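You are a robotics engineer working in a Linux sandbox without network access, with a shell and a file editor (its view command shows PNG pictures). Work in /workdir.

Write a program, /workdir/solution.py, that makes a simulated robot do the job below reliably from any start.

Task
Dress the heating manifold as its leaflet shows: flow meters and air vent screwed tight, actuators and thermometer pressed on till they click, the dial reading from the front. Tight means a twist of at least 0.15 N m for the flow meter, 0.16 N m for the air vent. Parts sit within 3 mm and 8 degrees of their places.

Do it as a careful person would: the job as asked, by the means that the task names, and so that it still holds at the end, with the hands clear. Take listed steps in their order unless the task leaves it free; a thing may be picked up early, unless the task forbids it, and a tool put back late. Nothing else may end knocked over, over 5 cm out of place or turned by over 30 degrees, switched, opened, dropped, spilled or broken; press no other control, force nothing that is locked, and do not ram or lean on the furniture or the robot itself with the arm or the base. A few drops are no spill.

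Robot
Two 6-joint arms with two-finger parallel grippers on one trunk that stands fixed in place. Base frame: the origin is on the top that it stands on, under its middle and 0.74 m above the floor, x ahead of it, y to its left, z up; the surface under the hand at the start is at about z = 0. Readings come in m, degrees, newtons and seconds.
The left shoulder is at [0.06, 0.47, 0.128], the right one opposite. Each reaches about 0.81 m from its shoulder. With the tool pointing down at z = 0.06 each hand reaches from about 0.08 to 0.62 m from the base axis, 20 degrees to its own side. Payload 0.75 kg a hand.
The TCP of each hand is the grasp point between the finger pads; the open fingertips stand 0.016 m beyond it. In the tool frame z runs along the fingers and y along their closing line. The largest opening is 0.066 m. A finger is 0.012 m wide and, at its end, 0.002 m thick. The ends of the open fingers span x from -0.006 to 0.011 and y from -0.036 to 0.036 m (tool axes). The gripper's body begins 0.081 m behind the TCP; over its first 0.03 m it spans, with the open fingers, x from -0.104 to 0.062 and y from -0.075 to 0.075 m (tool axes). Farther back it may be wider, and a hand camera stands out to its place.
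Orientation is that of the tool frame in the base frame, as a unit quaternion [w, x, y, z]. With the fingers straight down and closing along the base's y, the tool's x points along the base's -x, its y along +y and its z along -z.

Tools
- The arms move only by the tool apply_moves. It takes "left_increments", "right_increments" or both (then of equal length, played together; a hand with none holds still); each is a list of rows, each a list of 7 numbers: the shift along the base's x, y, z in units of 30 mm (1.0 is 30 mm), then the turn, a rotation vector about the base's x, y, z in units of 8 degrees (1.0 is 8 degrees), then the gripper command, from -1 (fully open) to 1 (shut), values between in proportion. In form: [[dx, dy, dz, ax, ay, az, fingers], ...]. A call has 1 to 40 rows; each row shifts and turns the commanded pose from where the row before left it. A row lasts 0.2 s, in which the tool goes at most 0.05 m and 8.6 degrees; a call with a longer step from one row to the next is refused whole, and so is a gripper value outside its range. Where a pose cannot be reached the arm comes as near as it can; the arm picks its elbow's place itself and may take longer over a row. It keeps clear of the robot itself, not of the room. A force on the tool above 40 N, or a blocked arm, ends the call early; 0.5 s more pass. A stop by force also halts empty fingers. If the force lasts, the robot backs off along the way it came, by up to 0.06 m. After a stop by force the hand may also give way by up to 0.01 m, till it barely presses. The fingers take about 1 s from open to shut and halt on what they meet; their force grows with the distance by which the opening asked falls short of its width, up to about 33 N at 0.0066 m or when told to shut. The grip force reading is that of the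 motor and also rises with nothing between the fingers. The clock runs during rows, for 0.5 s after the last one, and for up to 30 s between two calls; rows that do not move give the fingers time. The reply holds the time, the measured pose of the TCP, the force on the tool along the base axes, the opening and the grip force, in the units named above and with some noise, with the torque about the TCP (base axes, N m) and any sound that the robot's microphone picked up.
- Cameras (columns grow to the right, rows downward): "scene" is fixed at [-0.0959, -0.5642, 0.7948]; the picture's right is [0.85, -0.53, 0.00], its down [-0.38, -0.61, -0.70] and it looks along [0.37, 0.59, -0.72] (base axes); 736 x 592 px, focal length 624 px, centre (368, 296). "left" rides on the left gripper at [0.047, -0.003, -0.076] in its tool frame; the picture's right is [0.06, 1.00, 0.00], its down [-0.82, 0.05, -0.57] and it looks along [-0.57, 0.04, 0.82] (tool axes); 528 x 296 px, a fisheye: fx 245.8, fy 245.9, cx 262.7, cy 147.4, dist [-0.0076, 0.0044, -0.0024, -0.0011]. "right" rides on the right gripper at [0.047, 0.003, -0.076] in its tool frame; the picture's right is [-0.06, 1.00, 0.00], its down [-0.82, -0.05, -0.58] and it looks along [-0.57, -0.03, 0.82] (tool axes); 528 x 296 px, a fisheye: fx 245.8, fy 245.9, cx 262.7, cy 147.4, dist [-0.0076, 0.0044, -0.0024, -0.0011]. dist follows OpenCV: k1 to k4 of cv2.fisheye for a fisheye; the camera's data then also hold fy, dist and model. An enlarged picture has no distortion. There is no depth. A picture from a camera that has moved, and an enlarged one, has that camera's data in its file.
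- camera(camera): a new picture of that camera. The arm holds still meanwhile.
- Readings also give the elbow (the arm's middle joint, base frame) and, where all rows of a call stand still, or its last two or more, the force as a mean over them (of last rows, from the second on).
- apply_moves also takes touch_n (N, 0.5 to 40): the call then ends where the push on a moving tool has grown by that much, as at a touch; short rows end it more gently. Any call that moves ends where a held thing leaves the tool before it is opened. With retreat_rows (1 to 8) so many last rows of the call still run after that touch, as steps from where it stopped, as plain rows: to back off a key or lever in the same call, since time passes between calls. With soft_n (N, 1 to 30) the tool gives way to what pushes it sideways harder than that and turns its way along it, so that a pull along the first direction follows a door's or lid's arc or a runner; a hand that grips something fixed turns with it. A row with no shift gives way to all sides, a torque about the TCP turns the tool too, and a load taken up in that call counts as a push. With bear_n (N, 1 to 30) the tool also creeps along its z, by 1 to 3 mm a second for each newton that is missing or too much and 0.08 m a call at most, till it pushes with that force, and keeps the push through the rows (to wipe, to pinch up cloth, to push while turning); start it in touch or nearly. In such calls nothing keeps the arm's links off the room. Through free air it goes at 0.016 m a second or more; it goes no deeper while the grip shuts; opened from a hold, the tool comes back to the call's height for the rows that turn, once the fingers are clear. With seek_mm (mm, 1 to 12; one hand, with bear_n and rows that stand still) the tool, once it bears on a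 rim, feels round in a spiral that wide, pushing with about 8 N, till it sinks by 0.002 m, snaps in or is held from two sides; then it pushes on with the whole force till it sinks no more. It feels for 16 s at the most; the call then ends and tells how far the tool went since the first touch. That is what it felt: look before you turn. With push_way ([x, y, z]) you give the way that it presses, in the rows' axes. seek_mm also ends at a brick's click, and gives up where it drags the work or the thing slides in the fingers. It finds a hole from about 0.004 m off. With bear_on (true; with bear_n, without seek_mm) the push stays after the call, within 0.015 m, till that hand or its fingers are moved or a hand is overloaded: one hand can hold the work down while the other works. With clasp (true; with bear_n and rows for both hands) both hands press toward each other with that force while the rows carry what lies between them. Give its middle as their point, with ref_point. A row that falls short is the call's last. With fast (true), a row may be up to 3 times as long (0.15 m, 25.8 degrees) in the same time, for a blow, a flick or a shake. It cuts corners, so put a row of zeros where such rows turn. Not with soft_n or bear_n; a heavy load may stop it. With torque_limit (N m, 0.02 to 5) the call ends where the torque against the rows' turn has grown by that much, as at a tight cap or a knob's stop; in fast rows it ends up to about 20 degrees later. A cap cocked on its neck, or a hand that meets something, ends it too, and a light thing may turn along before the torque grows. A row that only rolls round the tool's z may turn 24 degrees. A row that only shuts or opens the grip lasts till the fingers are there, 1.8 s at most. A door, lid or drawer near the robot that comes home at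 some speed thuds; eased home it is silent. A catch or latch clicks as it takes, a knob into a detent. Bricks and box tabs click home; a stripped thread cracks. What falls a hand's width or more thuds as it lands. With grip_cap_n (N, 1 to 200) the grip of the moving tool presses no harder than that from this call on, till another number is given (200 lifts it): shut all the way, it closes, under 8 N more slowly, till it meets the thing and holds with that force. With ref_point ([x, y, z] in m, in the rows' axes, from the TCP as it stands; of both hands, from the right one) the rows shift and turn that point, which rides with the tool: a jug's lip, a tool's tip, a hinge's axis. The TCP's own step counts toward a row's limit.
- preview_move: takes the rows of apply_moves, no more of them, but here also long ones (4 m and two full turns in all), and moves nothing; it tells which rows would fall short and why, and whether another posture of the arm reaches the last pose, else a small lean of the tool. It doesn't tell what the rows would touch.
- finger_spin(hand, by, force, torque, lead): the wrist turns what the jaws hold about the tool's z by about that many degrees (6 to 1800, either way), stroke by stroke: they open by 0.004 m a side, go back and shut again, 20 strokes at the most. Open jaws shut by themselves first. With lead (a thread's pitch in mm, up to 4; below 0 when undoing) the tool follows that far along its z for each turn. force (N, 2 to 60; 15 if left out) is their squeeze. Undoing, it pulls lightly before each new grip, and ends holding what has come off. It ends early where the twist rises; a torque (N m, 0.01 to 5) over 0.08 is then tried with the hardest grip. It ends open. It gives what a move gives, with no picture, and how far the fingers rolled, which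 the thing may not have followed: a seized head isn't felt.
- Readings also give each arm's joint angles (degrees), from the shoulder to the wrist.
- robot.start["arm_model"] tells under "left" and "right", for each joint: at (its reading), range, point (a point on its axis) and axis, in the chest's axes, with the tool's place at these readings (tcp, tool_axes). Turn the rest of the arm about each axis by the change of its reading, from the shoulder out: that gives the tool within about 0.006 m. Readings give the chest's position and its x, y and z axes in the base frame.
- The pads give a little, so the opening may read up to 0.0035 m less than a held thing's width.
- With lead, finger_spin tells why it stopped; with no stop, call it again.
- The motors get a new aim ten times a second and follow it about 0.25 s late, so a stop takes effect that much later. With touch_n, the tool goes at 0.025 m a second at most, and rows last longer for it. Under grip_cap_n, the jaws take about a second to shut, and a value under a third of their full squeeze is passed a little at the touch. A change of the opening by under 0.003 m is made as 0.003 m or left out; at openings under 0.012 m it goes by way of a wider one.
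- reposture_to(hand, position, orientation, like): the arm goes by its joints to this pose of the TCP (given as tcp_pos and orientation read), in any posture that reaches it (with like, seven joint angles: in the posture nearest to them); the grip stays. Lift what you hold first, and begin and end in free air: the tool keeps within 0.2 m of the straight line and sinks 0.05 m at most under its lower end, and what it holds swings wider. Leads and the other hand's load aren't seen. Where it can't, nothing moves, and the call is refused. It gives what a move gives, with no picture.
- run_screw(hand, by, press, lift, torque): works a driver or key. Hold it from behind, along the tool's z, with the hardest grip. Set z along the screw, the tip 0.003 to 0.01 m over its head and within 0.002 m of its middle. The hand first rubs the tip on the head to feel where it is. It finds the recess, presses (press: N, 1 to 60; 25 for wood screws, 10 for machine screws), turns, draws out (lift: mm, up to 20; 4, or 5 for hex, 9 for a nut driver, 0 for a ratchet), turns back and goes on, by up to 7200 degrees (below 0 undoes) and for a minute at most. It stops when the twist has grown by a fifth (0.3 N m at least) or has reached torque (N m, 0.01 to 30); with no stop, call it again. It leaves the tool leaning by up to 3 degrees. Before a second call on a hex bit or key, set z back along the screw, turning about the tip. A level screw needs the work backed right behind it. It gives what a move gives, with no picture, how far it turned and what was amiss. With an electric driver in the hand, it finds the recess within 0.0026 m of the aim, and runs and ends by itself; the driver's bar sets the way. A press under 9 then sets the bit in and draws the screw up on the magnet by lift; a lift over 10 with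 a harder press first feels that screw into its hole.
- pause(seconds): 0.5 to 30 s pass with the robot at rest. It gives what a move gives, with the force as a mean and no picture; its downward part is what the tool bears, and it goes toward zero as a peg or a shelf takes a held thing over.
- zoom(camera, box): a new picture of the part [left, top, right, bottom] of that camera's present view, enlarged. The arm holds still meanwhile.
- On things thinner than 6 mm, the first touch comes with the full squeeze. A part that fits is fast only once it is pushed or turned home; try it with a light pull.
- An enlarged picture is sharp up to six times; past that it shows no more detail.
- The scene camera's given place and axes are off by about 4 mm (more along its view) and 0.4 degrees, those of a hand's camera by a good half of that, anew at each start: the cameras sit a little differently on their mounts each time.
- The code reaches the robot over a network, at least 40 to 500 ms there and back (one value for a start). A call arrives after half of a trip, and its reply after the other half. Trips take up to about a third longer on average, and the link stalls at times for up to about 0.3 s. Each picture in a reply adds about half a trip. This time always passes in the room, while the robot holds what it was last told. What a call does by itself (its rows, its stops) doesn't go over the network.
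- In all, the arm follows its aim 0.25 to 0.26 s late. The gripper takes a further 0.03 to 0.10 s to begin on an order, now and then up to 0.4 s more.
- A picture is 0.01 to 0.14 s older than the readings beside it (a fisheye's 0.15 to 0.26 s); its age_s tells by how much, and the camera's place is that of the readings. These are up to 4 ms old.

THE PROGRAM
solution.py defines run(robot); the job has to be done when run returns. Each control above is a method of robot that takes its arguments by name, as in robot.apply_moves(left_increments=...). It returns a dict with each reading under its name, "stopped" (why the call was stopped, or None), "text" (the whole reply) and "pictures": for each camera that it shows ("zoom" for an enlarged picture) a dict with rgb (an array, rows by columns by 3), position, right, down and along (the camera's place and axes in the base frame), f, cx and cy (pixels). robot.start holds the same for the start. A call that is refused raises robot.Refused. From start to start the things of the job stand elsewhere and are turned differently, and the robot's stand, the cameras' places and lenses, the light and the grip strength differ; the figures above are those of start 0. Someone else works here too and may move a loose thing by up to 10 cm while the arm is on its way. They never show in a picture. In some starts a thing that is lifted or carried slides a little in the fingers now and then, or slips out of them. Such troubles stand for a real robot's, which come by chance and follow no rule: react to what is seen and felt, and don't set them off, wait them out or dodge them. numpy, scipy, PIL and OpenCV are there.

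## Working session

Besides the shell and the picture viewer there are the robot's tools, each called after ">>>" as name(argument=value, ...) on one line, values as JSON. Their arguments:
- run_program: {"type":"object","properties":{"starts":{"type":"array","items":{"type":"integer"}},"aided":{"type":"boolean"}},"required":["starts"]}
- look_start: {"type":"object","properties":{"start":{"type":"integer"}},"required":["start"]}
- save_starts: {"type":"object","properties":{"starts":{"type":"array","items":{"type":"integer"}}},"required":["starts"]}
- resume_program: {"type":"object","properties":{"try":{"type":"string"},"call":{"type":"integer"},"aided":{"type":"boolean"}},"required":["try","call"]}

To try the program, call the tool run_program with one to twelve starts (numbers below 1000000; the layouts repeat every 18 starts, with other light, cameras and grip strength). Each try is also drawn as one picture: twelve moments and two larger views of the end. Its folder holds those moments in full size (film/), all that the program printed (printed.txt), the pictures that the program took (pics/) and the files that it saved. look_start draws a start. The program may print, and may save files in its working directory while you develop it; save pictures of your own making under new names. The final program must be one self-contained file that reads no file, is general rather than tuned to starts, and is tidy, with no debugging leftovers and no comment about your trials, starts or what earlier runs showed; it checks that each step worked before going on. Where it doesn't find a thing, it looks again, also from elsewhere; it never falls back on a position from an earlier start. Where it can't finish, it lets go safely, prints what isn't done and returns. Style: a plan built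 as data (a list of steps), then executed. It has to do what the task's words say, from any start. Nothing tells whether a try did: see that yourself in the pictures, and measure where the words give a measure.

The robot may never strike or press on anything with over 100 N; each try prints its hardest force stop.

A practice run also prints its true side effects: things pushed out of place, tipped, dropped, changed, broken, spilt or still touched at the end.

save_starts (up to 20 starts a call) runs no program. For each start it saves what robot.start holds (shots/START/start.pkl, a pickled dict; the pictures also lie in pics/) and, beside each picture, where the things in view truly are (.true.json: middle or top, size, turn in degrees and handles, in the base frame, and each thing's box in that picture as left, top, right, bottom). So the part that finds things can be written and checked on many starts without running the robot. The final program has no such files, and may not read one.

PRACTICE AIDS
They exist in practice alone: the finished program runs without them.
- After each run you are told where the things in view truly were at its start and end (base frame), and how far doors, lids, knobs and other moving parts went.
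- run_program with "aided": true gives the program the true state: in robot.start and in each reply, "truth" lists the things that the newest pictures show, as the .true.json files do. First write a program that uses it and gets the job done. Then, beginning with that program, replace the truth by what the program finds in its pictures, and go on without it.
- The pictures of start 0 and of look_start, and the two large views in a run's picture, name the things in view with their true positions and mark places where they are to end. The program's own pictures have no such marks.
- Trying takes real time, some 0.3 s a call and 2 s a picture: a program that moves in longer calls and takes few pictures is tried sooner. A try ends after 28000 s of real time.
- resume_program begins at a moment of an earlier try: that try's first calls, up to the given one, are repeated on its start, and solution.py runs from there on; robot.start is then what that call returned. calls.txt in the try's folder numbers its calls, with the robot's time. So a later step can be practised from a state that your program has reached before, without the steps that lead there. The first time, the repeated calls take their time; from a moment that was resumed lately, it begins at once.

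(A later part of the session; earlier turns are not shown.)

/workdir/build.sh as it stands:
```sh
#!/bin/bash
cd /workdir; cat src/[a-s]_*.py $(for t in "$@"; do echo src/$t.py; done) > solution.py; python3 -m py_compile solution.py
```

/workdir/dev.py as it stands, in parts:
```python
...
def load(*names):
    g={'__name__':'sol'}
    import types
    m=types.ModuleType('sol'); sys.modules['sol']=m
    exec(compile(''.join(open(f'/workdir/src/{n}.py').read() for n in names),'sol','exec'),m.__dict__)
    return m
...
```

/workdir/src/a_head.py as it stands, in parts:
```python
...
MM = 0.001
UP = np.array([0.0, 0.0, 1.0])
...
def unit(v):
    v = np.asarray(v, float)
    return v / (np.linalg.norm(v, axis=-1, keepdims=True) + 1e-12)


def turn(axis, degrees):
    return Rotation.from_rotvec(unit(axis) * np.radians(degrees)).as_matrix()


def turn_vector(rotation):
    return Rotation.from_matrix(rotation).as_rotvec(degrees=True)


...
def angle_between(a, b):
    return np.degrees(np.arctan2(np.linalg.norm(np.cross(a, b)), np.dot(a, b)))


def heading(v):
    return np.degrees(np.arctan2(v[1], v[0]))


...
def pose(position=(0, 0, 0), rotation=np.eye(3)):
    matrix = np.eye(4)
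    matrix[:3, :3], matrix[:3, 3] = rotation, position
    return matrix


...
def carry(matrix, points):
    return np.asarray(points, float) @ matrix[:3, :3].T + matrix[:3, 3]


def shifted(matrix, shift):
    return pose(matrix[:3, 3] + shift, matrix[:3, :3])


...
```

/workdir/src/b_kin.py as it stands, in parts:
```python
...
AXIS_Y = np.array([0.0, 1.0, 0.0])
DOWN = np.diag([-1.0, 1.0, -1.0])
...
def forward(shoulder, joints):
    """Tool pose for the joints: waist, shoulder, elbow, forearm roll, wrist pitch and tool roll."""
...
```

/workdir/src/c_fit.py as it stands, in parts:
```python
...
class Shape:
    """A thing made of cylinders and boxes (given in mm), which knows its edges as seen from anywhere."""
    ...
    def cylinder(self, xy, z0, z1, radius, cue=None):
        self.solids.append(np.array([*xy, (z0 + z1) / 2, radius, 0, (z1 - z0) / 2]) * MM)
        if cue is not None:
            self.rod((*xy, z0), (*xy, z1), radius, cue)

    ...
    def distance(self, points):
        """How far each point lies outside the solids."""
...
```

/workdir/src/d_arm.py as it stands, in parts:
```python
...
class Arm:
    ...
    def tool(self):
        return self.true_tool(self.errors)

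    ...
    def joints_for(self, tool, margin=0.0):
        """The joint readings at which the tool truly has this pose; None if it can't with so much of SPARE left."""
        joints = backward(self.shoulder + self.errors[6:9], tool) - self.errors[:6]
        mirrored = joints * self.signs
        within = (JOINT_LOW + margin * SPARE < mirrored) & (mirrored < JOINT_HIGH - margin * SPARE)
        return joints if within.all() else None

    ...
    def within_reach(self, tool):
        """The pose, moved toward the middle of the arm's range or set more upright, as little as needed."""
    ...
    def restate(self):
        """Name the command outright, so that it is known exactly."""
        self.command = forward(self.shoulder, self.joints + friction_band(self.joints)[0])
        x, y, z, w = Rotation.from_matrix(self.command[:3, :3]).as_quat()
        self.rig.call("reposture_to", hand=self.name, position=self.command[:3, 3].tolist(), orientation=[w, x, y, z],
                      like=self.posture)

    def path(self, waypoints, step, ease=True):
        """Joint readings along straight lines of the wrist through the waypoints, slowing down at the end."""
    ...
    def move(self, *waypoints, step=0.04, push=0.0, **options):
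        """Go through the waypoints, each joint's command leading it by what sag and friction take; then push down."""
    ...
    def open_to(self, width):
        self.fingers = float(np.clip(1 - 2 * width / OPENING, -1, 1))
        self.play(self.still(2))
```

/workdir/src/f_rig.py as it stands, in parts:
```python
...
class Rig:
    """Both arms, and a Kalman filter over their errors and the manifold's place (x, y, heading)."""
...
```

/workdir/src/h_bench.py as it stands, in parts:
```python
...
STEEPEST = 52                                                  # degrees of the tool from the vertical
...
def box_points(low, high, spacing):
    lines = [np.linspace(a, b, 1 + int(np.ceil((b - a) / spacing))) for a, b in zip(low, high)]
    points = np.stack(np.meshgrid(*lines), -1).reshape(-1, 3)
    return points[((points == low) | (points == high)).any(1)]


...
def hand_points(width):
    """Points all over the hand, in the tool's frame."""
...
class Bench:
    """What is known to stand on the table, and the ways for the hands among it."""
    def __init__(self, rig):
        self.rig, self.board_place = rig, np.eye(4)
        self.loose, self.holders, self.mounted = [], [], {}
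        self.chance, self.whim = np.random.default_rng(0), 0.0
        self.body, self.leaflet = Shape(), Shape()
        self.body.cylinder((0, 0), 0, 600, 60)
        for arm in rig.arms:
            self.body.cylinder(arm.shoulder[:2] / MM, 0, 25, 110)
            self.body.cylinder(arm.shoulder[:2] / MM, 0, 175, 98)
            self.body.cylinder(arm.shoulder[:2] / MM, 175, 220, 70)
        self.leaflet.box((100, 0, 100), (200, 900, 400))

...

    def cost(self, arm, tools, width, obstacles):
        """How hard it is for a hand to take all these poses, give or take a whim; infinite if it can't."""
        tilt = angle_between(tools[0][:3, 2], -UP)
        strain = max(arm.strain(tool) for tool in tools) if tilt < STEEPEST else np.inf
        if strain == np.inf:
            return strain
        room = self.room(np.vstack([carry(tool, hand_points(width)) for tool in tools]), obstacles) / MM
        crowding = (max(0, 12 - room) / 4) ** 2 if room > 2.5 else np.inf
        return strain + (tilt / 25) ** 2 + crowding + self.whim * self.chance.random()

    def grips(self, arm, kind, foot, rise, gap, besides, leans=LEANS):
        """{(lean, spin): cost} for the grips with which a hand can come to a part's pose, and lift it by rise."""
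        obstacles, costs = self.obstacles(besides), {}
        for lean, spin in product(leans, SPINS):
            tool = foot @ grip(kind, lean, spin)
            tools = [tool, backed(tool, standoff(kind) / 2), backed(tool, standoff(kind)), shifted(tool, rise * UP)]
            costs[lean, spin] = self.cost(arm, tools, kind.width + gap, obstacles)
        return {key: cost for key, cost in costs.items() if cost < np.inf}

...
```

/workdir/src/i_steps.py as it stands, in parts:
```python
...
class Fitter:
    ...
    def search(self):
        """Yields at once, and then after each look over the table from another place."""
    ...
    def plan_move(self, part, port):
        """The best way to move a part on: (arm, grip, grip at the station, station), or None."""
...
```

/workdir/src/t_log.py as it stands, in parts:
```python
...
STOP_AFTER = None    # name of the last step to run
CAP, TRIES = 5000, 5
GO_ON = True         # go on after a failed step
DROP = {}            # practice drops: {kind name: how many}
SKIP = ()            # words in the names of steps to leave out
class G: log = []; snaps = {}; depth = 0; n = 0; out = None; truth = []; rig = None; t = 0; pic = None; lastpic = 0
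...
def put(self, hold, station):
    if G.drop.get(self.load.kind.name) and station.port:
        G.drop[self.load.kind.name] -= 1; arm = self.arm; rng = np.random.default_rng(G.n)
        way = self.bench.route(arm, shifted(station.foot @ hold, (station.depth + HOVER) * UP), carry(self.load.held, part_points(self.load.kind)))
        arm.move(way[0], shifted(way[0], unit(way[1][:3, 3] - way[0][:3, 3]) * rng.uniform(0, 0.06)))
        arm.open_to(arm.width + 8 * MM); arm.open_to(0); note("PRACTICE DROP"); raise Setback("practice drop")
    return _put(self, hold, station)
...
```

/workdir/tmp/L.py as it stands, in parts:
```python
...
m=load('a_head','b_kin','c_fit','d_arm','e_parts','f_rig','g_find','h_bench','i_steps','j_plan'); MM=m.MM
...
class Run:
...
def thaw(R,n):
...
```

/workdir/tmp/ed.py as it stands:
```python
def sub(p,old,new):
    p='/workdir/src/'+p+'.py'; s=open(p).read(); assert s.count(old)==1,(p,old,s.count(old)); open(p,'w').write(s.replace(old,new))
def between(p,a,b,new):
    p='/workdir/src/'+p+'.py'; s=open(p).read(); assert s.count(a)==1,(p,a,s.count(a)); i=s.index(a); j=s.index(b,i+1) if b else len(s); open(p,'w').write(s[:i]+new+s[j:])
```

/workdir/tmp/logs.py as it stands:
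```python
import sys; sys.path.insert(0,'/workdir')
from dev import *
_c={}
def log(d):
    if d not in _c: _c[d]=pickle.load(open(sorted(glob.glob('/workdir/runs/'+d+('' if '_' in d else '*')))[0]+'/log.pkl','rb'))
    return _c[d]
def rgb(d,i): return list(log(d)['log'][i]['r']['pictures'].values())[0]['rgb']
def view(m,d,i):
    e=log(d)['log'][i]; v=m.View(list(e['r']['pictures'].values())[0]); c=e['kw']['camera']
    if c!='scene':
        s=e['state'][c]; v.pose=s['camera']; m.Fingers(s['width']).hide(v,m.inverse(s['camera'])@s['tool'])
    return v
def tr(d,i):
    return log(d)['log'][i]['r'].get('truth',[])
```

```bash
cd /workdir/tmp && cat body.py; grep -h "would meet" ../runs/0*/trace.txt | sed -E 's/.*\(row [0-9]+: //; s/; short.*//' | sort | uniq -c; grep -H "would meet\|out of reach, app" ../runs/02[5-9]*/trace.txt | cut -c9-220 | sed -E 's/ +/ /g; s/hand out of reach, approached as far as the arm can//' | tail -40
```

```text
from L import *
def near(e,arm,pose):
    sh=np.array([0.06,0.47 if arm=='left' else -0.47,0]); P=m.carry(pose,m.hand_points(round(e['state'][arm]['width'],2)))-sh
    r=np.hypot(P[:,0],P[:,1]); i=np.argmin(r); return r[i]*1000,P[i,2]*1000,m.heading(P[i])
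out=[]
for d in sorted(glob.glob('/workdir/runs/02[78]_start*')):
    R=Run(os.path.basename(d)); best=None
    for n,e in R.log.items():
        for arm in ('left','right'):
            if arm+'_increments' in e['kw']:
                t=e['state'][arm]; rd=m.forward(np.array([0.06,0.47 if arm=='left' else -0.47,0.128]),t['joints'])
                a=near(e,arm,rd); bad="robot's body" in e['r']['text']
                if a[0]<125 or bad: out.append((a[0],os.path.basename(d),n,bad,np.array(a),np.array(near(e,arm,t['tool'])),t['joints']))
seen=set()
for o in sorted(out,key=lambda o:o[0]):
    k=(o[1],o[2]//8,o[3])
    if k in seen: continue
    seen.add(k); print(*o[1:])
    if len(seen)>26: break
print([ (o[1:]) for o in out if o[3] and (o[1],o[2]//8,o[3]) not in seen])
     10 the arm would meet the robot's body
027_start0/trace.txt: 358 865 !! left : row 22 (row 22: the arm would meet the robot's body; short by 0.004 m and 0.0 degrees)
027_start0/trace.txt: 409 970 !! left : row 14 (row 14: the arm would meet the robot's body; short by 0.008 m and 0.0 degrees)
028_start20/trace.txt: 429 978 !! left : row 1 (row 1: the arm would meet the robot's body; short by 0.004 m and 0.0 degrees)
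028_start24/trace.txt: 189 523 !! left : row 1 (row 1: the arm can't take that pose from this posture; short by 0.0 m and 3.0 degrees)
028_start30/trace.txt: 328 861 !! left : row 2 (row 2: the arm would meet the robot's body; short by 0.005 m and 1.0 degrees)
028_start30/trace.txt: 339 888 !! left : row 2 (row 2: the arm would meet the robot's body; short by 0.006 m and 0.0 degrees)
028_start33/trace.txt: 344 855 !! left : row 2 (row 2: the arm would meet the robot's body; short by 0.005 m and 0.0 degrees)
029_start48/trace.txt: 359 1008 !! left : row 4 (row 4: the arm would meet the robot's body; short by 0.003 m and 0.0 degrees)
029_start51/trace.txt: 377 975 !! left : row 3 (row 3: the arm would meet the robot's body; short by 0.006 m and 0.0 degrees)
029_start51/trace.txt: 387 1009 !! left : row 2 (row 2: the arm would meet the robot's body; short by 0.005 m and 0.0 degrees)
029_start51/trace.txt: 398 1031 !! left : row 1 (row 1: the arm would meet the robot's body; short by 0.008 m and 1.0 degrees)
```

```bash
cd /workdir/tmp && cat > body2.py <<'EOF'
from L import *
D=[]
for d in sorted(glob.glob('/workdir/runs/02[789]_start*')):
    R=Run(os.path.basename(d))
    for n,e in R.log.items():
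        for arm in ('left','right'):
            if arm+'_increments' in e['kw']:
                t=e['state'][arm]; sh=np.array([0.06,0.47 if arm=='left' else -0.47,0.128]); rd=m.forward(sh,t['joints'])
                D.append(dict(run=os.path.basename(d),n=n,arm=arm,bad="robot's body" in e['r']['text'],rd=m.shifted(rd,-sh*[1,1,0]),cmd=m.shifted(t['command'],-sh*[1,1,0]),joints=t['joints'],width=t['width']))
pickle.dump(D,open('bodyD.pkl','wb'))
EOF
python3 body2.py; cat > body3.py <<'EOF'
from L import *
D=pickle.load(open('bodyD.pkl','rb'))
B=[m.box_points(a,b,6)*MM for a,b in m.HAND_BOXES]
def desc(x):
    P=x['rd']; s=''
    for b in B:
        Q=m.carry(P,b); r=np.hypot(Q[:,0],Q[:,1]); i=r.argmin(); s+=f' ({r[i]*1000:3.0f},{Q[i,2]*1000:3.0f})'
    return f"{x['run'][1:3]}_{x['run'][9:]} {x['n']} {'BAD' if x['bad'] else 'ok '} tcp r {np.hypot(*P[:2,3])*1000:.0f} z {P[2,3]*1000:.0f} head {m.heading(P[:3,3]):.0f} j {np.round(x['joints']).astype(int).tolist()} w {x['width']*1000:.0f}"+s
for x in D:
    if x['bad']: print(desc(x))
def minr(x): Q=m.carry(x['rd'],np.vstack(B)); return np.hypot(Q[:,0],Q[:,1]).min()
ok=sorted([x for x in D if not x['bad'] and np.hypot(*x['rd'][:2,3])<0.25],key=minr); seen=set()
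for x in ok:
    k=(x['run'],x['n']//10)
    if k not in seen and len(seen)<16: seen.add(k); print(desc(x))
EOF
python3 body3.py
```

```text
27_0 358 BAD tcp r 165 z 69 head -43 j [-49, -34, 152, 5, 57, 122] w 66 ( 90,162) (162,163) (101,194) (105,262)
27_0 409 BAD tcp r 164 z 72 head -43 j [-56, -38, 155, 13, 55, -67] w 66 ( 80,159) (112,148) (167,219) ( 93,258)
28_20 429 BAD tcp r 168 z 44 head -43 j [-57, -31, 157, 17, 48, -54] w 55 (106,140) (103,121) (190,193) (100,233)
28_30 328 BAD tcp r 162 z 50 head -13 j [-1, -24, 151, -11, 58, 72] w 55 ( 94,131) (134,115) (191,159) (129,133)
28_30 339 BAD tcp r 162 z 37 head -13 j [-8, -18, 149, -5, 57, -118] w 55 (104,123) (178,111) (124,136) (133,126)
28_33 344 BAD tcp r 157 z 43 head -45 j [-53, -28, 155, 8, 53, -44] w 55 (108,145) (103,112) (198,186) (112,242)
29_48 359 BAD tcp r 165 z 32 head -15 j [-11, -17, 150, -5, 55, 57] w 55 (109,116) (136,106) (208,127) (137,120)
29_51 377 BAD tcp r 162 z 37 head -45 j [-44, -21, 151, -1, 55, -36] w 55 (117,116) (118,115) (213,129) (128,126)
29_51 387 BAD tcp r 158 z 36 head -45 j [-56, -26, 155, 11, 51, -40] w 55 (118,141) (100,105) (205,179) (116,235)
29_51 398 BAD tcp r 164 z 43 head -44 j [-34, -19, 149, -10, 58, -34] w 55 (111,117) (129,126) (211,123) (134,131)
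27_0 412 ok  tcp r 155 z 110 head -46 j [-60, -44, 150, 12, 67, -69] w 66 ( 70,198) (109,186) (157,256) ( 89,296)
27_10 15 ok  tcp r 185 z 250 head 53 j [53, -50, 128, 0, 78, 0] w 66 (125,330) ( 90,308) (183,400) ( 72,418)
28_28 15 ok  tcp r 189 z 248 head 53 j [53, -49, 128, 0, 77, 0] w 66 (130,328) ( 95,307) (188,398) ( 77,416)
29_46 18 ok  tcp r 191 z 250 head 52 j [52, -49, 127, 0, 77, 0] w 66 (132,331) ( 97,309) (190,401) ( 79,419)
27_0 361 ok  tcp r 159 z 108 head -45 j [-51, -40, 147, 5, 67, 120] w 66 ( 82,200) (156,202) ( 99,233) (100,301)
28_33 347 ok  tcp r 157 z 144 head -46 j [-44, -36, 138, -2, 80, 77] w 55 ( 83,221) (146,216) (169,241) (130,229)
28_30 331 ok  tcp r 163 z 147 head -14 j [-19, -37, 138, 3, 79, 71] w 55 ( 86,221) (148,242) (172,238) (131,348)
29_51 381 ok  tcp r 157 z 145 head -46 j [-44, -36, 138, -2, 80, 137] w 66 (102,220) (168,217) ( 90,245) (115,232)
27_7 514 ok  tcp r 176 z 42 head -12 j [2, -25, 154, -16, 49, -65] w 55 ( 91,134) (157,136) (166,121) (130,241)
28_23 18 ok  tcp r 204 z 249 head 54 j [53, -46, 127, 0, 75, 0] w 66 (145,329) (109,307) (202,399) ( 92,417)
27_17 475 ok  tcp r 160 z 43 head -86 j [-71, -20, 150, -14, 59, -50] w 37 ( 92,121) (146,129) (186,119) (134,133)
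28_20 719 ok  tcp r 245 z 78 head 36 j [57, -32, 161, -59, 30, 87] w 56 (151,138) (143,107) (194,222) ( 92,206)
29_53 571 ok  tcp r 223 z 71 head 41 j [66, -32, 160, -49, 39, 82] w 66 (132,142) (129,110) (189,219) ( 93,214)
27_17 469 ok  tcp r 163 z 50 head -83 j [-70, -22, 150, -12, 59, -51] w 66 ( 93,126) (145,134) (188,129) (134,139)
28_35 346 ok  tcp r 161 z 42 head -86 j [-71, -18, 149, -14, 60, -49] w 37 ( 95,121) (147,129) (190,118) (136,133)
27_5 15 ok  tcp r 208 z 250 head 54 j [54, -46, 126, 0, 75, 1] w 66 (148,330) (113,308) (206,400) ( 95,418)
```

```bash
cd /workdir && cat > src/u_probe.py <<'EOF'


def run(robot):
    import pickle
    rig = Rig(robot); arm = rig.left; arm.restate(); out = []
    arm.move(arm.rest)
    for width in (0.055, 0.044):
        arm.open_to(width)
        for h, z, (toward, tilt), roll in product((-15, -45, -88), (0.022,), ((0, 0), (0, 20), (0, 35), (180, 15), (90, 25), (-90, 25)), (0, 45, 90, 135, 180, -90)):
            if width < 0.05 and (tilt or h == -88): continue
            around = turn(UP, h)
            R = around @ turn(UP, toward) @ turn(AXIS_Y, -tilt) @ turn(UP, roll - toward) @ DOWN
            P = [pose(arm.shoulder * [1, 1, 0] + around @ [r, 0, zz], R) for r, zz in [(0.25, 0.15), (0.2, z)] + [(0.2 - 0.002 * k, z) for k in range(1, 38)]]
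            rows = [[*(b[:3, 3] - a[:3, 3]) / 0.03, *turn_vector(b[:3, :3] @ a[:3, :3].T) / 8, arm.fingers] for a, b in zip([arm.command, *P], P)]
            try: r = robot.preview_move(left_increments=[[float(x) for x in row] for row in rows]); t = r["text"]
            except robot.Refused as e: t = "REFUSED " + str(e); r = {}
            out.append((width, h, z, toward, tilt, roll, t, {k: v for k, v in r.items() if k != "pictures"}))
    pickle.dump(out, open("probe.pkl", "wb")); print(out[0][6][:900]); print(list(out[0][7]))
EOF
./build.sh u_probe
```

```text
(no output)
```

>>> run_program(starts=[15], aided=true)

```text
start 15: the program ran to its end; ended at 14 s after 124 calls; force stops 0; side effects: none; picture: runs/030_start15/film.png
truly, at the start (base frame, m): heating manifold middle [0.311, -0.016, 0.061], turned -91.0 degrees; adapter ring middle [0.171, 0.353, 0.012], turned 23.0 degrees; adapter ring middle [0.291, 0.309, 0.017], turned -61.0 degrees; adapter ring middle [0.174, 0.204, 0.013], turned -31.0 degrees; actuator middle [0.398, 0.363, 0.03], turned 123.0 degrees; actuator middle [0.376, 0.263, 0.036], turned -91.0 degrees; actuator middle [0.375, 0.188, 0.036], turned -91.0 degrees; flow meter middle [0.376, -0.242, 0.049], turned -91.0 degrees; flow meter middle [0.375, -0.302, 0.049], turned -91.0 degrees; flow meter middle [0.374, -0.362, 0.049], turned -91.0 degrees; air vent middle [0.266, -0.25, 0.046], turned -91.0 degrees; dial thermometer middle [0.245, -0.351, 0.03], turned -139.0 degrees; manifold kit board middle [0.331, -0.016, 0.017], turned -91.0 degrees; manifold leaflet middle [0.621, 0.089, 0.133], turned -85.0 degrees
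truly, at the end (base frame, m): heating manifold middle [0.311, -0.016, 0.061], turned -91.0 degrees; adapter ring middle [0.171, 0.353, 0.012], turned 23.0 degrees; adapter ring middle [0.291, 0.309, 0.017], turned -61.0 degrees; adapter ring middle [0.174, 0.204, 0.013], turned -31.0 degrees; actuator middle [0.398, 0.363, 0.03], turned 123.0 degrees; actuator middle [0.376, 0.263, 0.036], turned -91.0 degrees; actuator middle [0.375, 0.188, 0.036], turned -91.0 degrees; flow meter middle [0.376, -0.242, 0.049], turned -91.0 degrees; flow meter middle [0.375, -0.302, 0.049], turned -91.0 degrees; flow meter middle [0.374, -0.362, 0.049], turned -91.0 degrees; air vent middle [0.266, -0.25, 0.046], turned -91.0 degrees; dial thermometer middle [0.245, -0.351, 0.03], turned -139.0 degrees; manifold kit board middle [0.331, -0.016, 0.017], turned -91.0 degrees; wax tin middle [0.23, 0.635, 0.01], turned -90.0 degrees; yellow carton middle [0.265, 0.715, 0.009], turned -84.0 degrees; manifold leaflet middle [0.621, 0.089, 0.133], turned -85.0 degrees
left hand would fall short: row 35, 36, 37, 38, 39 (row 35: the arm would meet the robot's body; short by 0.004 m and 0.0 degrees; no clear posture reaches the last pose from here; it does with the tool turned by [4.0, 14.0, 0.0] degrees about the base axes)
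['stopped', 'text', 'left hand would fall short', 'truth']
```

```bash
cd /workdir && ./build.sh t_log && python3 - <<'EOF'
import pickle,re,itertools
O=pickle.load(open('runs/030_start15/probe.pkl','rb'))
for k,g in itertools.groupby(O,key=lambda o:o[:5]):
    s=''
    for o in g:
        x=re.search(r'\(row (\d+): (.*?);',o[6])
        s+=f" {o[5]:4d}:"+(f"{200-2*(int(x[1])-2)}{'' if 'body' in x[2] else '?'}" if x else 'none' if 'REF' not in o[6] else 'REF')
    print(k,s)
print({re.search(r'\(row (\d+): (.*?);',o[6])[2] for o in O if '(row' in o[6]})
EOF
```

```text
(0.055, -15, 0.022, 0, 0)     0:134   45:160   90:164  135:168  180:202?  -90:164
(0.055, -15, 0.022, 0, 20)     0:196   45:190   90:200  135:200  180:200?  -90:200
(0.055, -15, 0.022, 0, 35)     0:200   45:200   90:200  135:200  180:200?  -90:200
(0.055, -15, 0.022, 180, 15)     0:none   45:144   90:150  135:152  180:202?  -90:150
(0.055, -15, 0.022, 90, 25)     0:156   45:168   90:180  135:200?  180:202?  -90:178
(0.055, -15, 0.022, -90, 25)     0:152   45:156   90:174  135:164  180:148  -90:172
(0.055, -45, 0.022, 0, 0)     0:136   45:170   90:168  135:164  180:202?  -90:168
(0.055, -45, 0.022, 0, 20)     0:200   45:194   90:200  135:192  180:202?  -90:200
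(0.055, -45, 0.022, 0, 35)     0:200   45:200   90:200  135:200  180:200  -90:200
(0.055, -45, 0.022, 180, 15)     0:none   45:154   90:154  135:148  180:202?  -90:154
(0.055, -45, 0.022, 90, 25)     0:144   45:170   90:166  135:198?  180:202?  -90:166
(0.055, -45, 0.022, -90, 25)     0:138   45:164   90:178  135:170  180:148  -90:178
(0.055, -88, 0.022, 0, 0)     0:202   45:202   90:202  135:202  180:202  -90:202
(0.055, -88, 0.022, 0, 20)     0:202   45:202   90:202  135:202  180:202  -90:202
(0.055, -88, 0.022, 0, 35)     0:202   45:202   90:202  135:202  180:202  -90:202
(0.055, -88, 0.022, 180, 15)     0:202   45:202   90:202  135:202  180:202  -90:202
(0.055, -88, 0.022, 90, 25)     0:202   45:202   90:202  135:202  180:202  -90:202
(0.055, -88, 0.022, -90, 25)     0:140   45:152   90:170  135:160  180:148  -90:168
(0.044, -15, 0.022, 0, 0)     0:136   45:158   90:160  135:162  180:202?  -90:158
(0.044, -45, 0.022, 0, 0)     0:138   45:166   90:162  135:162  180:202?  -90:162
{"the arm would meet the robot's body", 'joint 6 at its end (1 is at the shoulder)'}
```

```bash
cd /workdir/tmp && cat > body4.py <<'EOF'
from L import *
import re
O=pickle.load(open('/workdir/runs/030_start15/probe.pkl','rb')); B=[]
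for w,h,z,toward,tilt,roll,t,_ in O:
    x=re.search(r'\(row (\d+): (.*?);',t)
    if x and 'body' in x[2] and int(x[1])>2:
        r=0.2-0.002*(int(x[1])-2)+0.003; a=m.turn(m.UP,h); R=a@m.turn(m.UP,toward)@m.turn(m.AXIS_Y,-tilt)@m.turn(m.UP,roll-toward)@m.DOWN
        B.append((h,m.carry(m.pose(a@[r,0,z],R),m.hand_points(w)),(w,h,toward,tilt,roll)))
D=pickle.load(open('bodyD.pkl','rb'))
bad=[m.carry(x['rd'],m.hand_points(round(x['width'],3))) for x in D if x['bad']]
ok=[(m.heading(x['rd'][:3,3]),m.carry(x['rd'],m.hand_points(round(x['width'],3)))) for x in D if not x['bad'] and np.hypot(*x['rd'][:2,3])<0.2]
best=[]
for R in range(96,126,2):
  for H in range(50,110,5):
    S=m.Shape(); S.cylinder((0,0),0,H,R); d=np.array([S.distance(P).min() for h,P,_ in B])*1000; best.append((np.std(d),R,H,d.mean(),d.min(),d.max()))
for b in sorted(best)[:6]: print(np.round(b,1))
for R,H in ((110,70),(112,80),(116,85)):
    S=m.Shape(); S.cylinder((0,0),0,H,R)
    print(R,H,'probe',np.array([S.distance(P).min() for h,P,_ in B])*1000); print(' bad',np.array([S.distance(P).min() for P in bad])*1000,'ok',sorted((round(S.distance(P).min()*1000),round(h)) for h,P in ok)[:12])
EOF
python3 body4.py
```

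```text
[  3.9 124.   90.   -7.6 -15.8   0.6]
[  3.9 120.   85.   -3.4 -11.8   5.2]
[  3.9 122.   85.   -4.9 -13.8   3.5]
[  4.  118.   85.   -1.9  -9.8   7. ]
[  4.  116.   80.    0.9  -7.8  10.3]
[  4.  122.   90.   -6.1 -13.8   2.6]
110 70 probe [ 5.   2.   3.7 15.3  3.7  6.7  1.6  0.1  2.7 13.7  2.7 14.4  7.9 13.8 12.8 14.4  1.9 11.4 10.4 19.4 10.7  6.8 10.4  7.4 11.5  7.4  5.3  4.3  9.3  6.5  9.8  6.5 13.2  9.9  5.9  5.8  7.7  9.3 12.8 16.2 19.4 12.7  9.7
 -1.8  9.8  6.8 19.4  7.9  5.4  2.6  5.  12.5  3.3  7.2  9.7  6.9 12.5  6.9]
 bad [17.7 12.9 16.1  8.5 13.4 10.6 10.2 12.5 14.6 10.8] ok [(-2, -86), (0, -86), (3, -84), (3, -83), (5, -86), (5, -84), (6, -86), (6, -83), (7, -83), (8, -86), (9, -13), (9, -13)]
112 80 probe [ 1.8 -2.   0.5 12.2  0.5  1.3 -0.4 -2.7  0.1 11.6  0.1  4.4  3.8  6.5  4.7  4.4 -0.1  1.4  6.2 14.3  0.6  3.7  7.2  4.5  8.3  4.5 -0.2 -1.4  7.1  4.1  7.8  4.1  4.4  5.7  0.6  1.   2.5  7.3  4.7 12.  14.3  5.   4.2
 -3.8  1.   2.2 14.3  0.6  2.2 -1.4  2.   9.3  0.   4.1  6.5  4.   9.3  4. ]
 bad [10.9  6.   9.6  2.9  8.4  5.2  6.3  8.4  9.5  5.8] ok [(-5, -86), (-3, -86), (-2, -84), (-2, -83), (0, -84), (0, -41), (1, -83), (1, -42), (2, -83), (3, -86), (3, -86), (3, -13)]
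116 85 probe [-2.2 -6.6 -3.5  8.2 -3.5 -2.7 -5.2 -6.7 -3.9  7.6 -3.9 -0.6 -0.6  1.1  0.6 -0.6 -4.1 -3.1  1.2  8.9 -4.4 -0.3  3.2  0.5  4.3  0.5 -4.5 -6.4  3.1  0.1  3.8  0.1 -0.6  1.4 -4.4 -4.  -2.2  3.3  0.6  7.2  8.9  0.9 -0.6
 -7.8 -4.  -1.8  8.9 -4.4 -1.8 -5.4 -2.   5.3 -4.   0.1  2.5  0.   5.3  0. ]
 bad [ 5.1  0.6  3.8 -1.1  3.6 -0.3  1.4  3.3  4.2  1.2] ok [(-9, -86), (-7, -86), (-7, -83), (-6, -84), (-5, -41), (-4, -84), (-4, -42), (-3, -83), (-2, -83), (-1, -86), (-1, -86), (-1, -13)]
```

```bash
cd /workdir/tmp && cat > e4.py <<'EOF'
from ed import *
sub('h_bench','''        self.body, self.leaflet = Shape(), Shape()
        self.body.cylinder((0, 0), 0, 600, 60)
        for arm in rig.arms:
            self.body.cylinder(arm.shoulder[:2] / MM, 0, 25, 110)
            self.body.cylinder(arm.shoulder[:2] / MM, 0, 175, 98)
            self.body.cylinder(arm.shoulder[:2] / MM, 175, 220, 70)
''','''        self.body, self.shunned, self.leaflet = Shape(), Shape(), Shape()
        self.body.cylinder((0, 0), 0, 600, 60)
        for arm in rig.arms:
            for height, radius in ((80, 100), (175, 80), (220, 70)):
                self.body.cylinder(arm.shoulder[:2] / MM, 0, height, radius)
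            self.shunned.cylinder(arm.shoulder[:2] / MM, 0, 95, 126)
''')
between('h_bench','    def cost(self','    def grips(','''    def cramp(self, arm, tool, width):
        """How deep a hand seems, by its readings, to reach into the space round an arm's foot that it is kept from."""
        if np.linalg.norm((tool[:3, 3] - arm.shoulder)[:2]) > 0.26:
            return 0.0
        reading = forward(arm.shoulder, arm.joints_for(tool))
        return max(0.0, -self.shunned.distance(carry(reading, hand_points(width))).min())

    def cost(self, arm, tools, width, obstacles):
        """How hard it is for a hand to take all these poses, give or take a whim; infinite if it can't."""
        tilt = angle_between(tools[0][:3, 2], -UP)
        strain = max(arm.strain(tool) for tool in tools) if tilt < STEEPEST else np.inf
        if strain == np.inf:
            return strain
        room = self.room(np.vstack([carry(tool, hand_points(width)) for tool in tools]), obstacles) / MM
        if room < 2.5:
            return np.inf
        cramp = max(self.cramp(arm, tool, width) for tool in tools) / MM
        return (strain + (tilt / 25) ** 2 + (max(0, 12 - room) / 4) ** 2 + (cramp / 3) ** 2
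                + self.whim * self.chance.random())

''')
EOF
python3 e4.py; cat > near.py <<'EOF'
from L import *
for d,n in (('029_start51',369),('029_start48',336),('028_start30',320),('028_start33',336),('028_start20',420),('029_start53',330)):
    R=Run(d); f=thaw(R,n); old=f.bench; B=m.Bench(f.rig); 
    for k in ('body','shunned'): setattr(old,k,getattr(B,k))
    arm=f.rig.left; p=min([p for p in old.loose if p.kind is m.RING],key=lambda p:np.linalg.norm((p.middle-arm.shoulder)[:2]))
    for e in R.log.values():
        for x in e.get('fits',[]):
            if 'ring' in x['kind'] and 'guesses' in x and np.linalg.norm(x['pose'][:3,3]-p.pose[:3,3])<0.02: q=x['pose']
    p.pose=q
    for dr in (0,-0.008):
        p.pose=m.shifted(q,dr*m.unit((q[:3,3]-arm.shoulder)*[1,1,0])); port=[v for v in m.VALVES if v not in old.mounted][0]
        r=f.plan_move(p,port)
        if r is None: print(d,dr,'NONE'); continue
        T=p.pose@r[1]; rd=m.forward(arm.shoulder,arm.joints_for(T))
        print(d,dr,f"r {np.linalg.norm((p.middle-arm.shoulder)[:2])*1000:.0f} read r {np.linalg.norm((rd[:3,3]-arm.shoulder)[:2])*1000:.0f} tilt {p.tilt:.0f} lean {m.angle_between(r[1][:3,2],-m.UP):.0f} tool tilt {m.angle_between(T[:3,2],-m.UP):.0f} cramp {old.cramp(arm,T,.0545)*1000:.1f}",arm.joints_for(T).round(),'port' if r[3].port else 'spot')
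EOF
OMP_NUM_THREADS=1 python3 near.py
```

```text
029_start51 0 r 166 read r 159 tilt 15 lean 8 tool tilt 12 cramp 0.8 [-59. -21. 155.  15.  49. -17.] port
029_start51 -0.008 r 158 read r 152 tilt 15 lean 16 tool tilt 10 cramp 0.0 [-54. -17. 152.   8.  54. -22.] port
029_start48 0 r 163 read r 165 tilt 19 lean 16 tool tilt 14 cramp 0.0 [ -8. -13. 148.  -8.  56.  47.] port
029_start48 -0.008 r 155 read r 159 tilt 19 lean 24 tool tilt 17 cramp 0.0 [-12. -10. 146.  -2.  61.  39.] port
028_start30 0 r 165 read r 165 tilt 21 lean 16 tool tilt 15 cramp 0.0 [ -7. -12. 148.  -9.  57.  50.] port
028_start30 -0.008 r 157 read r 160 tilt 21 lean 24 tool tilt 18 cramp 0.0 [-11.  -9. 146.  -3.  61.  43.] port
028_start33 0 r 166 read r 160 tilt 15 lean 16 tool tilt 7 cramp 0.0 [-50. -17. 151.   5.  53. -25.] port
028_start33 -0.008 r 158 read r 152 tilt 15 lean 16 tool tilt 11 cramp 0.0 [-55. -17. 152.   9.  54. -18.] port
028_start20 0 r 160 read r 170 tilt 18 lean 16 tool tilt 5 cramp 0.6 [-48. -21. 154.   9.  47. -39.] port
028_start20 -0.008 r 152 read r 164 tilt 18 lean 16 tool tilt 9 cramp 0.0 [-53. -21. 154.  13.  50. -32.] port
029_start53 0 r 160 read r 164 tilt 2 lean 32 tool tilt 30 cramp 1.8 [-65.  -1. 144. -18.  63. -28.] port
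029_start53 -0.008 r 152 read r 158 tilt 2 lean 32 tool tilt 30 cramp 0.0 [-71.   0. 142. -13.  66. -22.] port
```

```bash
cd /workdir/tmp && for f in ../runs/02[3-9]*/trace.txt; do awk -v f=${f:8:11} '/===== [^dF]/{s=$0} /SETBACK/ && (/left the tool/ || /where it was/ || /shut to/){sub(/.*===== /,"",s); sub(/.*SETBACK in /,""); print f, s, "|", substr($0,1,70)}' $f; done | sed -E 's/ +/ /g' | uniq -c | tail -50
```

```text
      1 026_start11 screw tight the flow meter 1 | shut_on the fingers shut to 14 mm, which is not on the flow meter
      1 026_start11 set in the air vent | take the air vent isn't where it was
      3 027_start0/ set in the thermometer | take the dial thermometer isn't where it was
      1 027_start1/ set in the thermometer | take the dial thermometer isn't where it was
      1 027_start10 set in the actuator 3 | take the actuator isn't where it was
      1 027_start10 set in the actuator 2 | go the left arm was stopped: stopped in row 5 (left hand): the held th
      2 027_start10 set in the thermometer | take the dial thermometer isn't where it was
      3 027_start13 set in the thermometer | take the dial thermometer isn't where it was
      1 027_start16 set in the adapter ring 2 | take the adapter ring isn't where it was
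      1 027_start17 set in the adapter ring 2 | take the adapter ring isn't where it was
      1 027_start4/ set in the actuator 2 | go the left arm was stopped: stopped in row 6 (left hand): the held th
      1 027_start4/ set in the thermometer | take the dial thermometer isn't where it was
      1 027_start5/ set in the flow meter 3 | take the right arm was stopped: stopped in row 5 (right hand): the hel
      1 027_start5/ set in the actuator 1 | take the actuator isn't where it was
      1 027_start5/ set in the thermometer | take the dial thermometer isn't where it was
      1 027_start7/ set in the actuator 3 | go the left arm was stopped: stopped in row 6 (left hand): the held th
      1 027_start7/ set in the actuator 2 | take the actuator isn't where it was
      2 027_start8/ set in the thermometer | take the dial thermometer isn't where it was
      1 028_start20 set in the actuator 2 | go the left arm was stopped: stopped in row 5 (left hand): the held th
      1 028_start30 set in the actuator 1 | take the left arm was stopped: stopped in row 7 (left hand): the held 
      1 029_start36 set in the actuator 1 | go the left arm was stopped: stopped in row 4 (left hand): the held th
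      1 029_start42 set in the adapter ring 1 | take the adapter ring isn't where it was
      1 029_start48 set in the adapter ring 1 | shut_on the fingers shut to 32 mm, which is not on the adapter ring
```

```bash
cd /workdir && python3 - <<'EOF'
import sys; sys.path.insert(0,'tmp')
from ed import *
sub('t_log',"        arm.move(way[0], shifted(way[0], unit(way[1][:3, 3] - way[0][:3, 3]) * rng.uniform(0, 0.06)))\n",
"        arm.move(arm.within_reach(shifted(arm.tool, [*rng.uniform(-0.008, 0.008, 2), rng.uniform(0.01, 0.1)])))\n")
sub('t_log',"DROP = {} ","DROP = {'flow meter': 1, 'air vent': 2, 'dial thermometer': 1, 'adapter ring': 1} ")
sub('t_log',"SKIP = () ","SKIP = ('screw', 'actuator', 'flow meter 2', 'ring 2', 'ring 1') ")
sub('t_log',"CAP, TRIES = 5000, 5","CAP, TRIES = 3300, 6")
EOF
./build.sh t_log; cd tmp; OMP_NUM_THREADS=1 python3 fake.py 15 17 12 2 6 115 117 2>&1 | cut -c1-250
```

```text
15: 18s flo1:r16 (l0 310) flo2:r8 (r8 150) flo3:r0 (r0 310) airt:r0 (r0 310) ada3:l16 ada2:l0 ada1:l16 act3:l16 act2:l0 act1:l48>up act1:l0 ther:r0
17: 20s flo1:r24 (l0 310) flo2:r8 (r16 130) flo3:r0 (r0 310) airt:r0 (r0 310) ada3:l24 ada2:l0 ada1:l24 act3:l48>up act3:l16 act2:l90>lay act2:l48>up act2:l0 act1:l48>up act1:l0 ther:r0
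12: 18s flo1:r24 (l0 310) flo2:r8 (r16 130) flo3:r0 (r0 310) airt:r0 (r0 310) ada3:l16 ada2:l16 ada1:l8 act3:l16 act2:l0 act1:l48>up act1:l0 ther:r0
2: 18s flo3:r24 (l0 310) flo2:r24 (l0 310) flo1:r16 (l0 310) airt:r32 (l8 130) ada3:l8 ada2:l16 ada1:l0 act3:l8 act2:l8 act1:l48>up act1:l0 ther:r16
6: 18s flo3:r8 (r8 140) flo2:r0 (l0 310) flo1:r0 (l0 310) airt:r16 (l16 100) ada3:l24 ada2:l24 ada1:l16 act3:l32 act2:l24 act1:l48>up act1:l24 ther:r0
15: 19s flo1:r16 (l0 310) flo2:r8 (r8 150) flo3:r0 (r0 310) airt:r0 (r0 310) ada3:l16 ada2:l0 ada1:l16 act3:l16 act2:l0 act1:l90>lay act1:l48>up act1:l0 ther:r0
17: 20s flo1:r24 (l0 310) flo2:r8 (r16 130) flo3:r0 (r0 310) airt:r0 (r0 310) ada3:l24 ada2:l0 ada1:l24 act3:l48>up act3:l16 act2:l48>up act2:l0 act1:l90>lay act1:l48>up act1:l0 ther:r0
```

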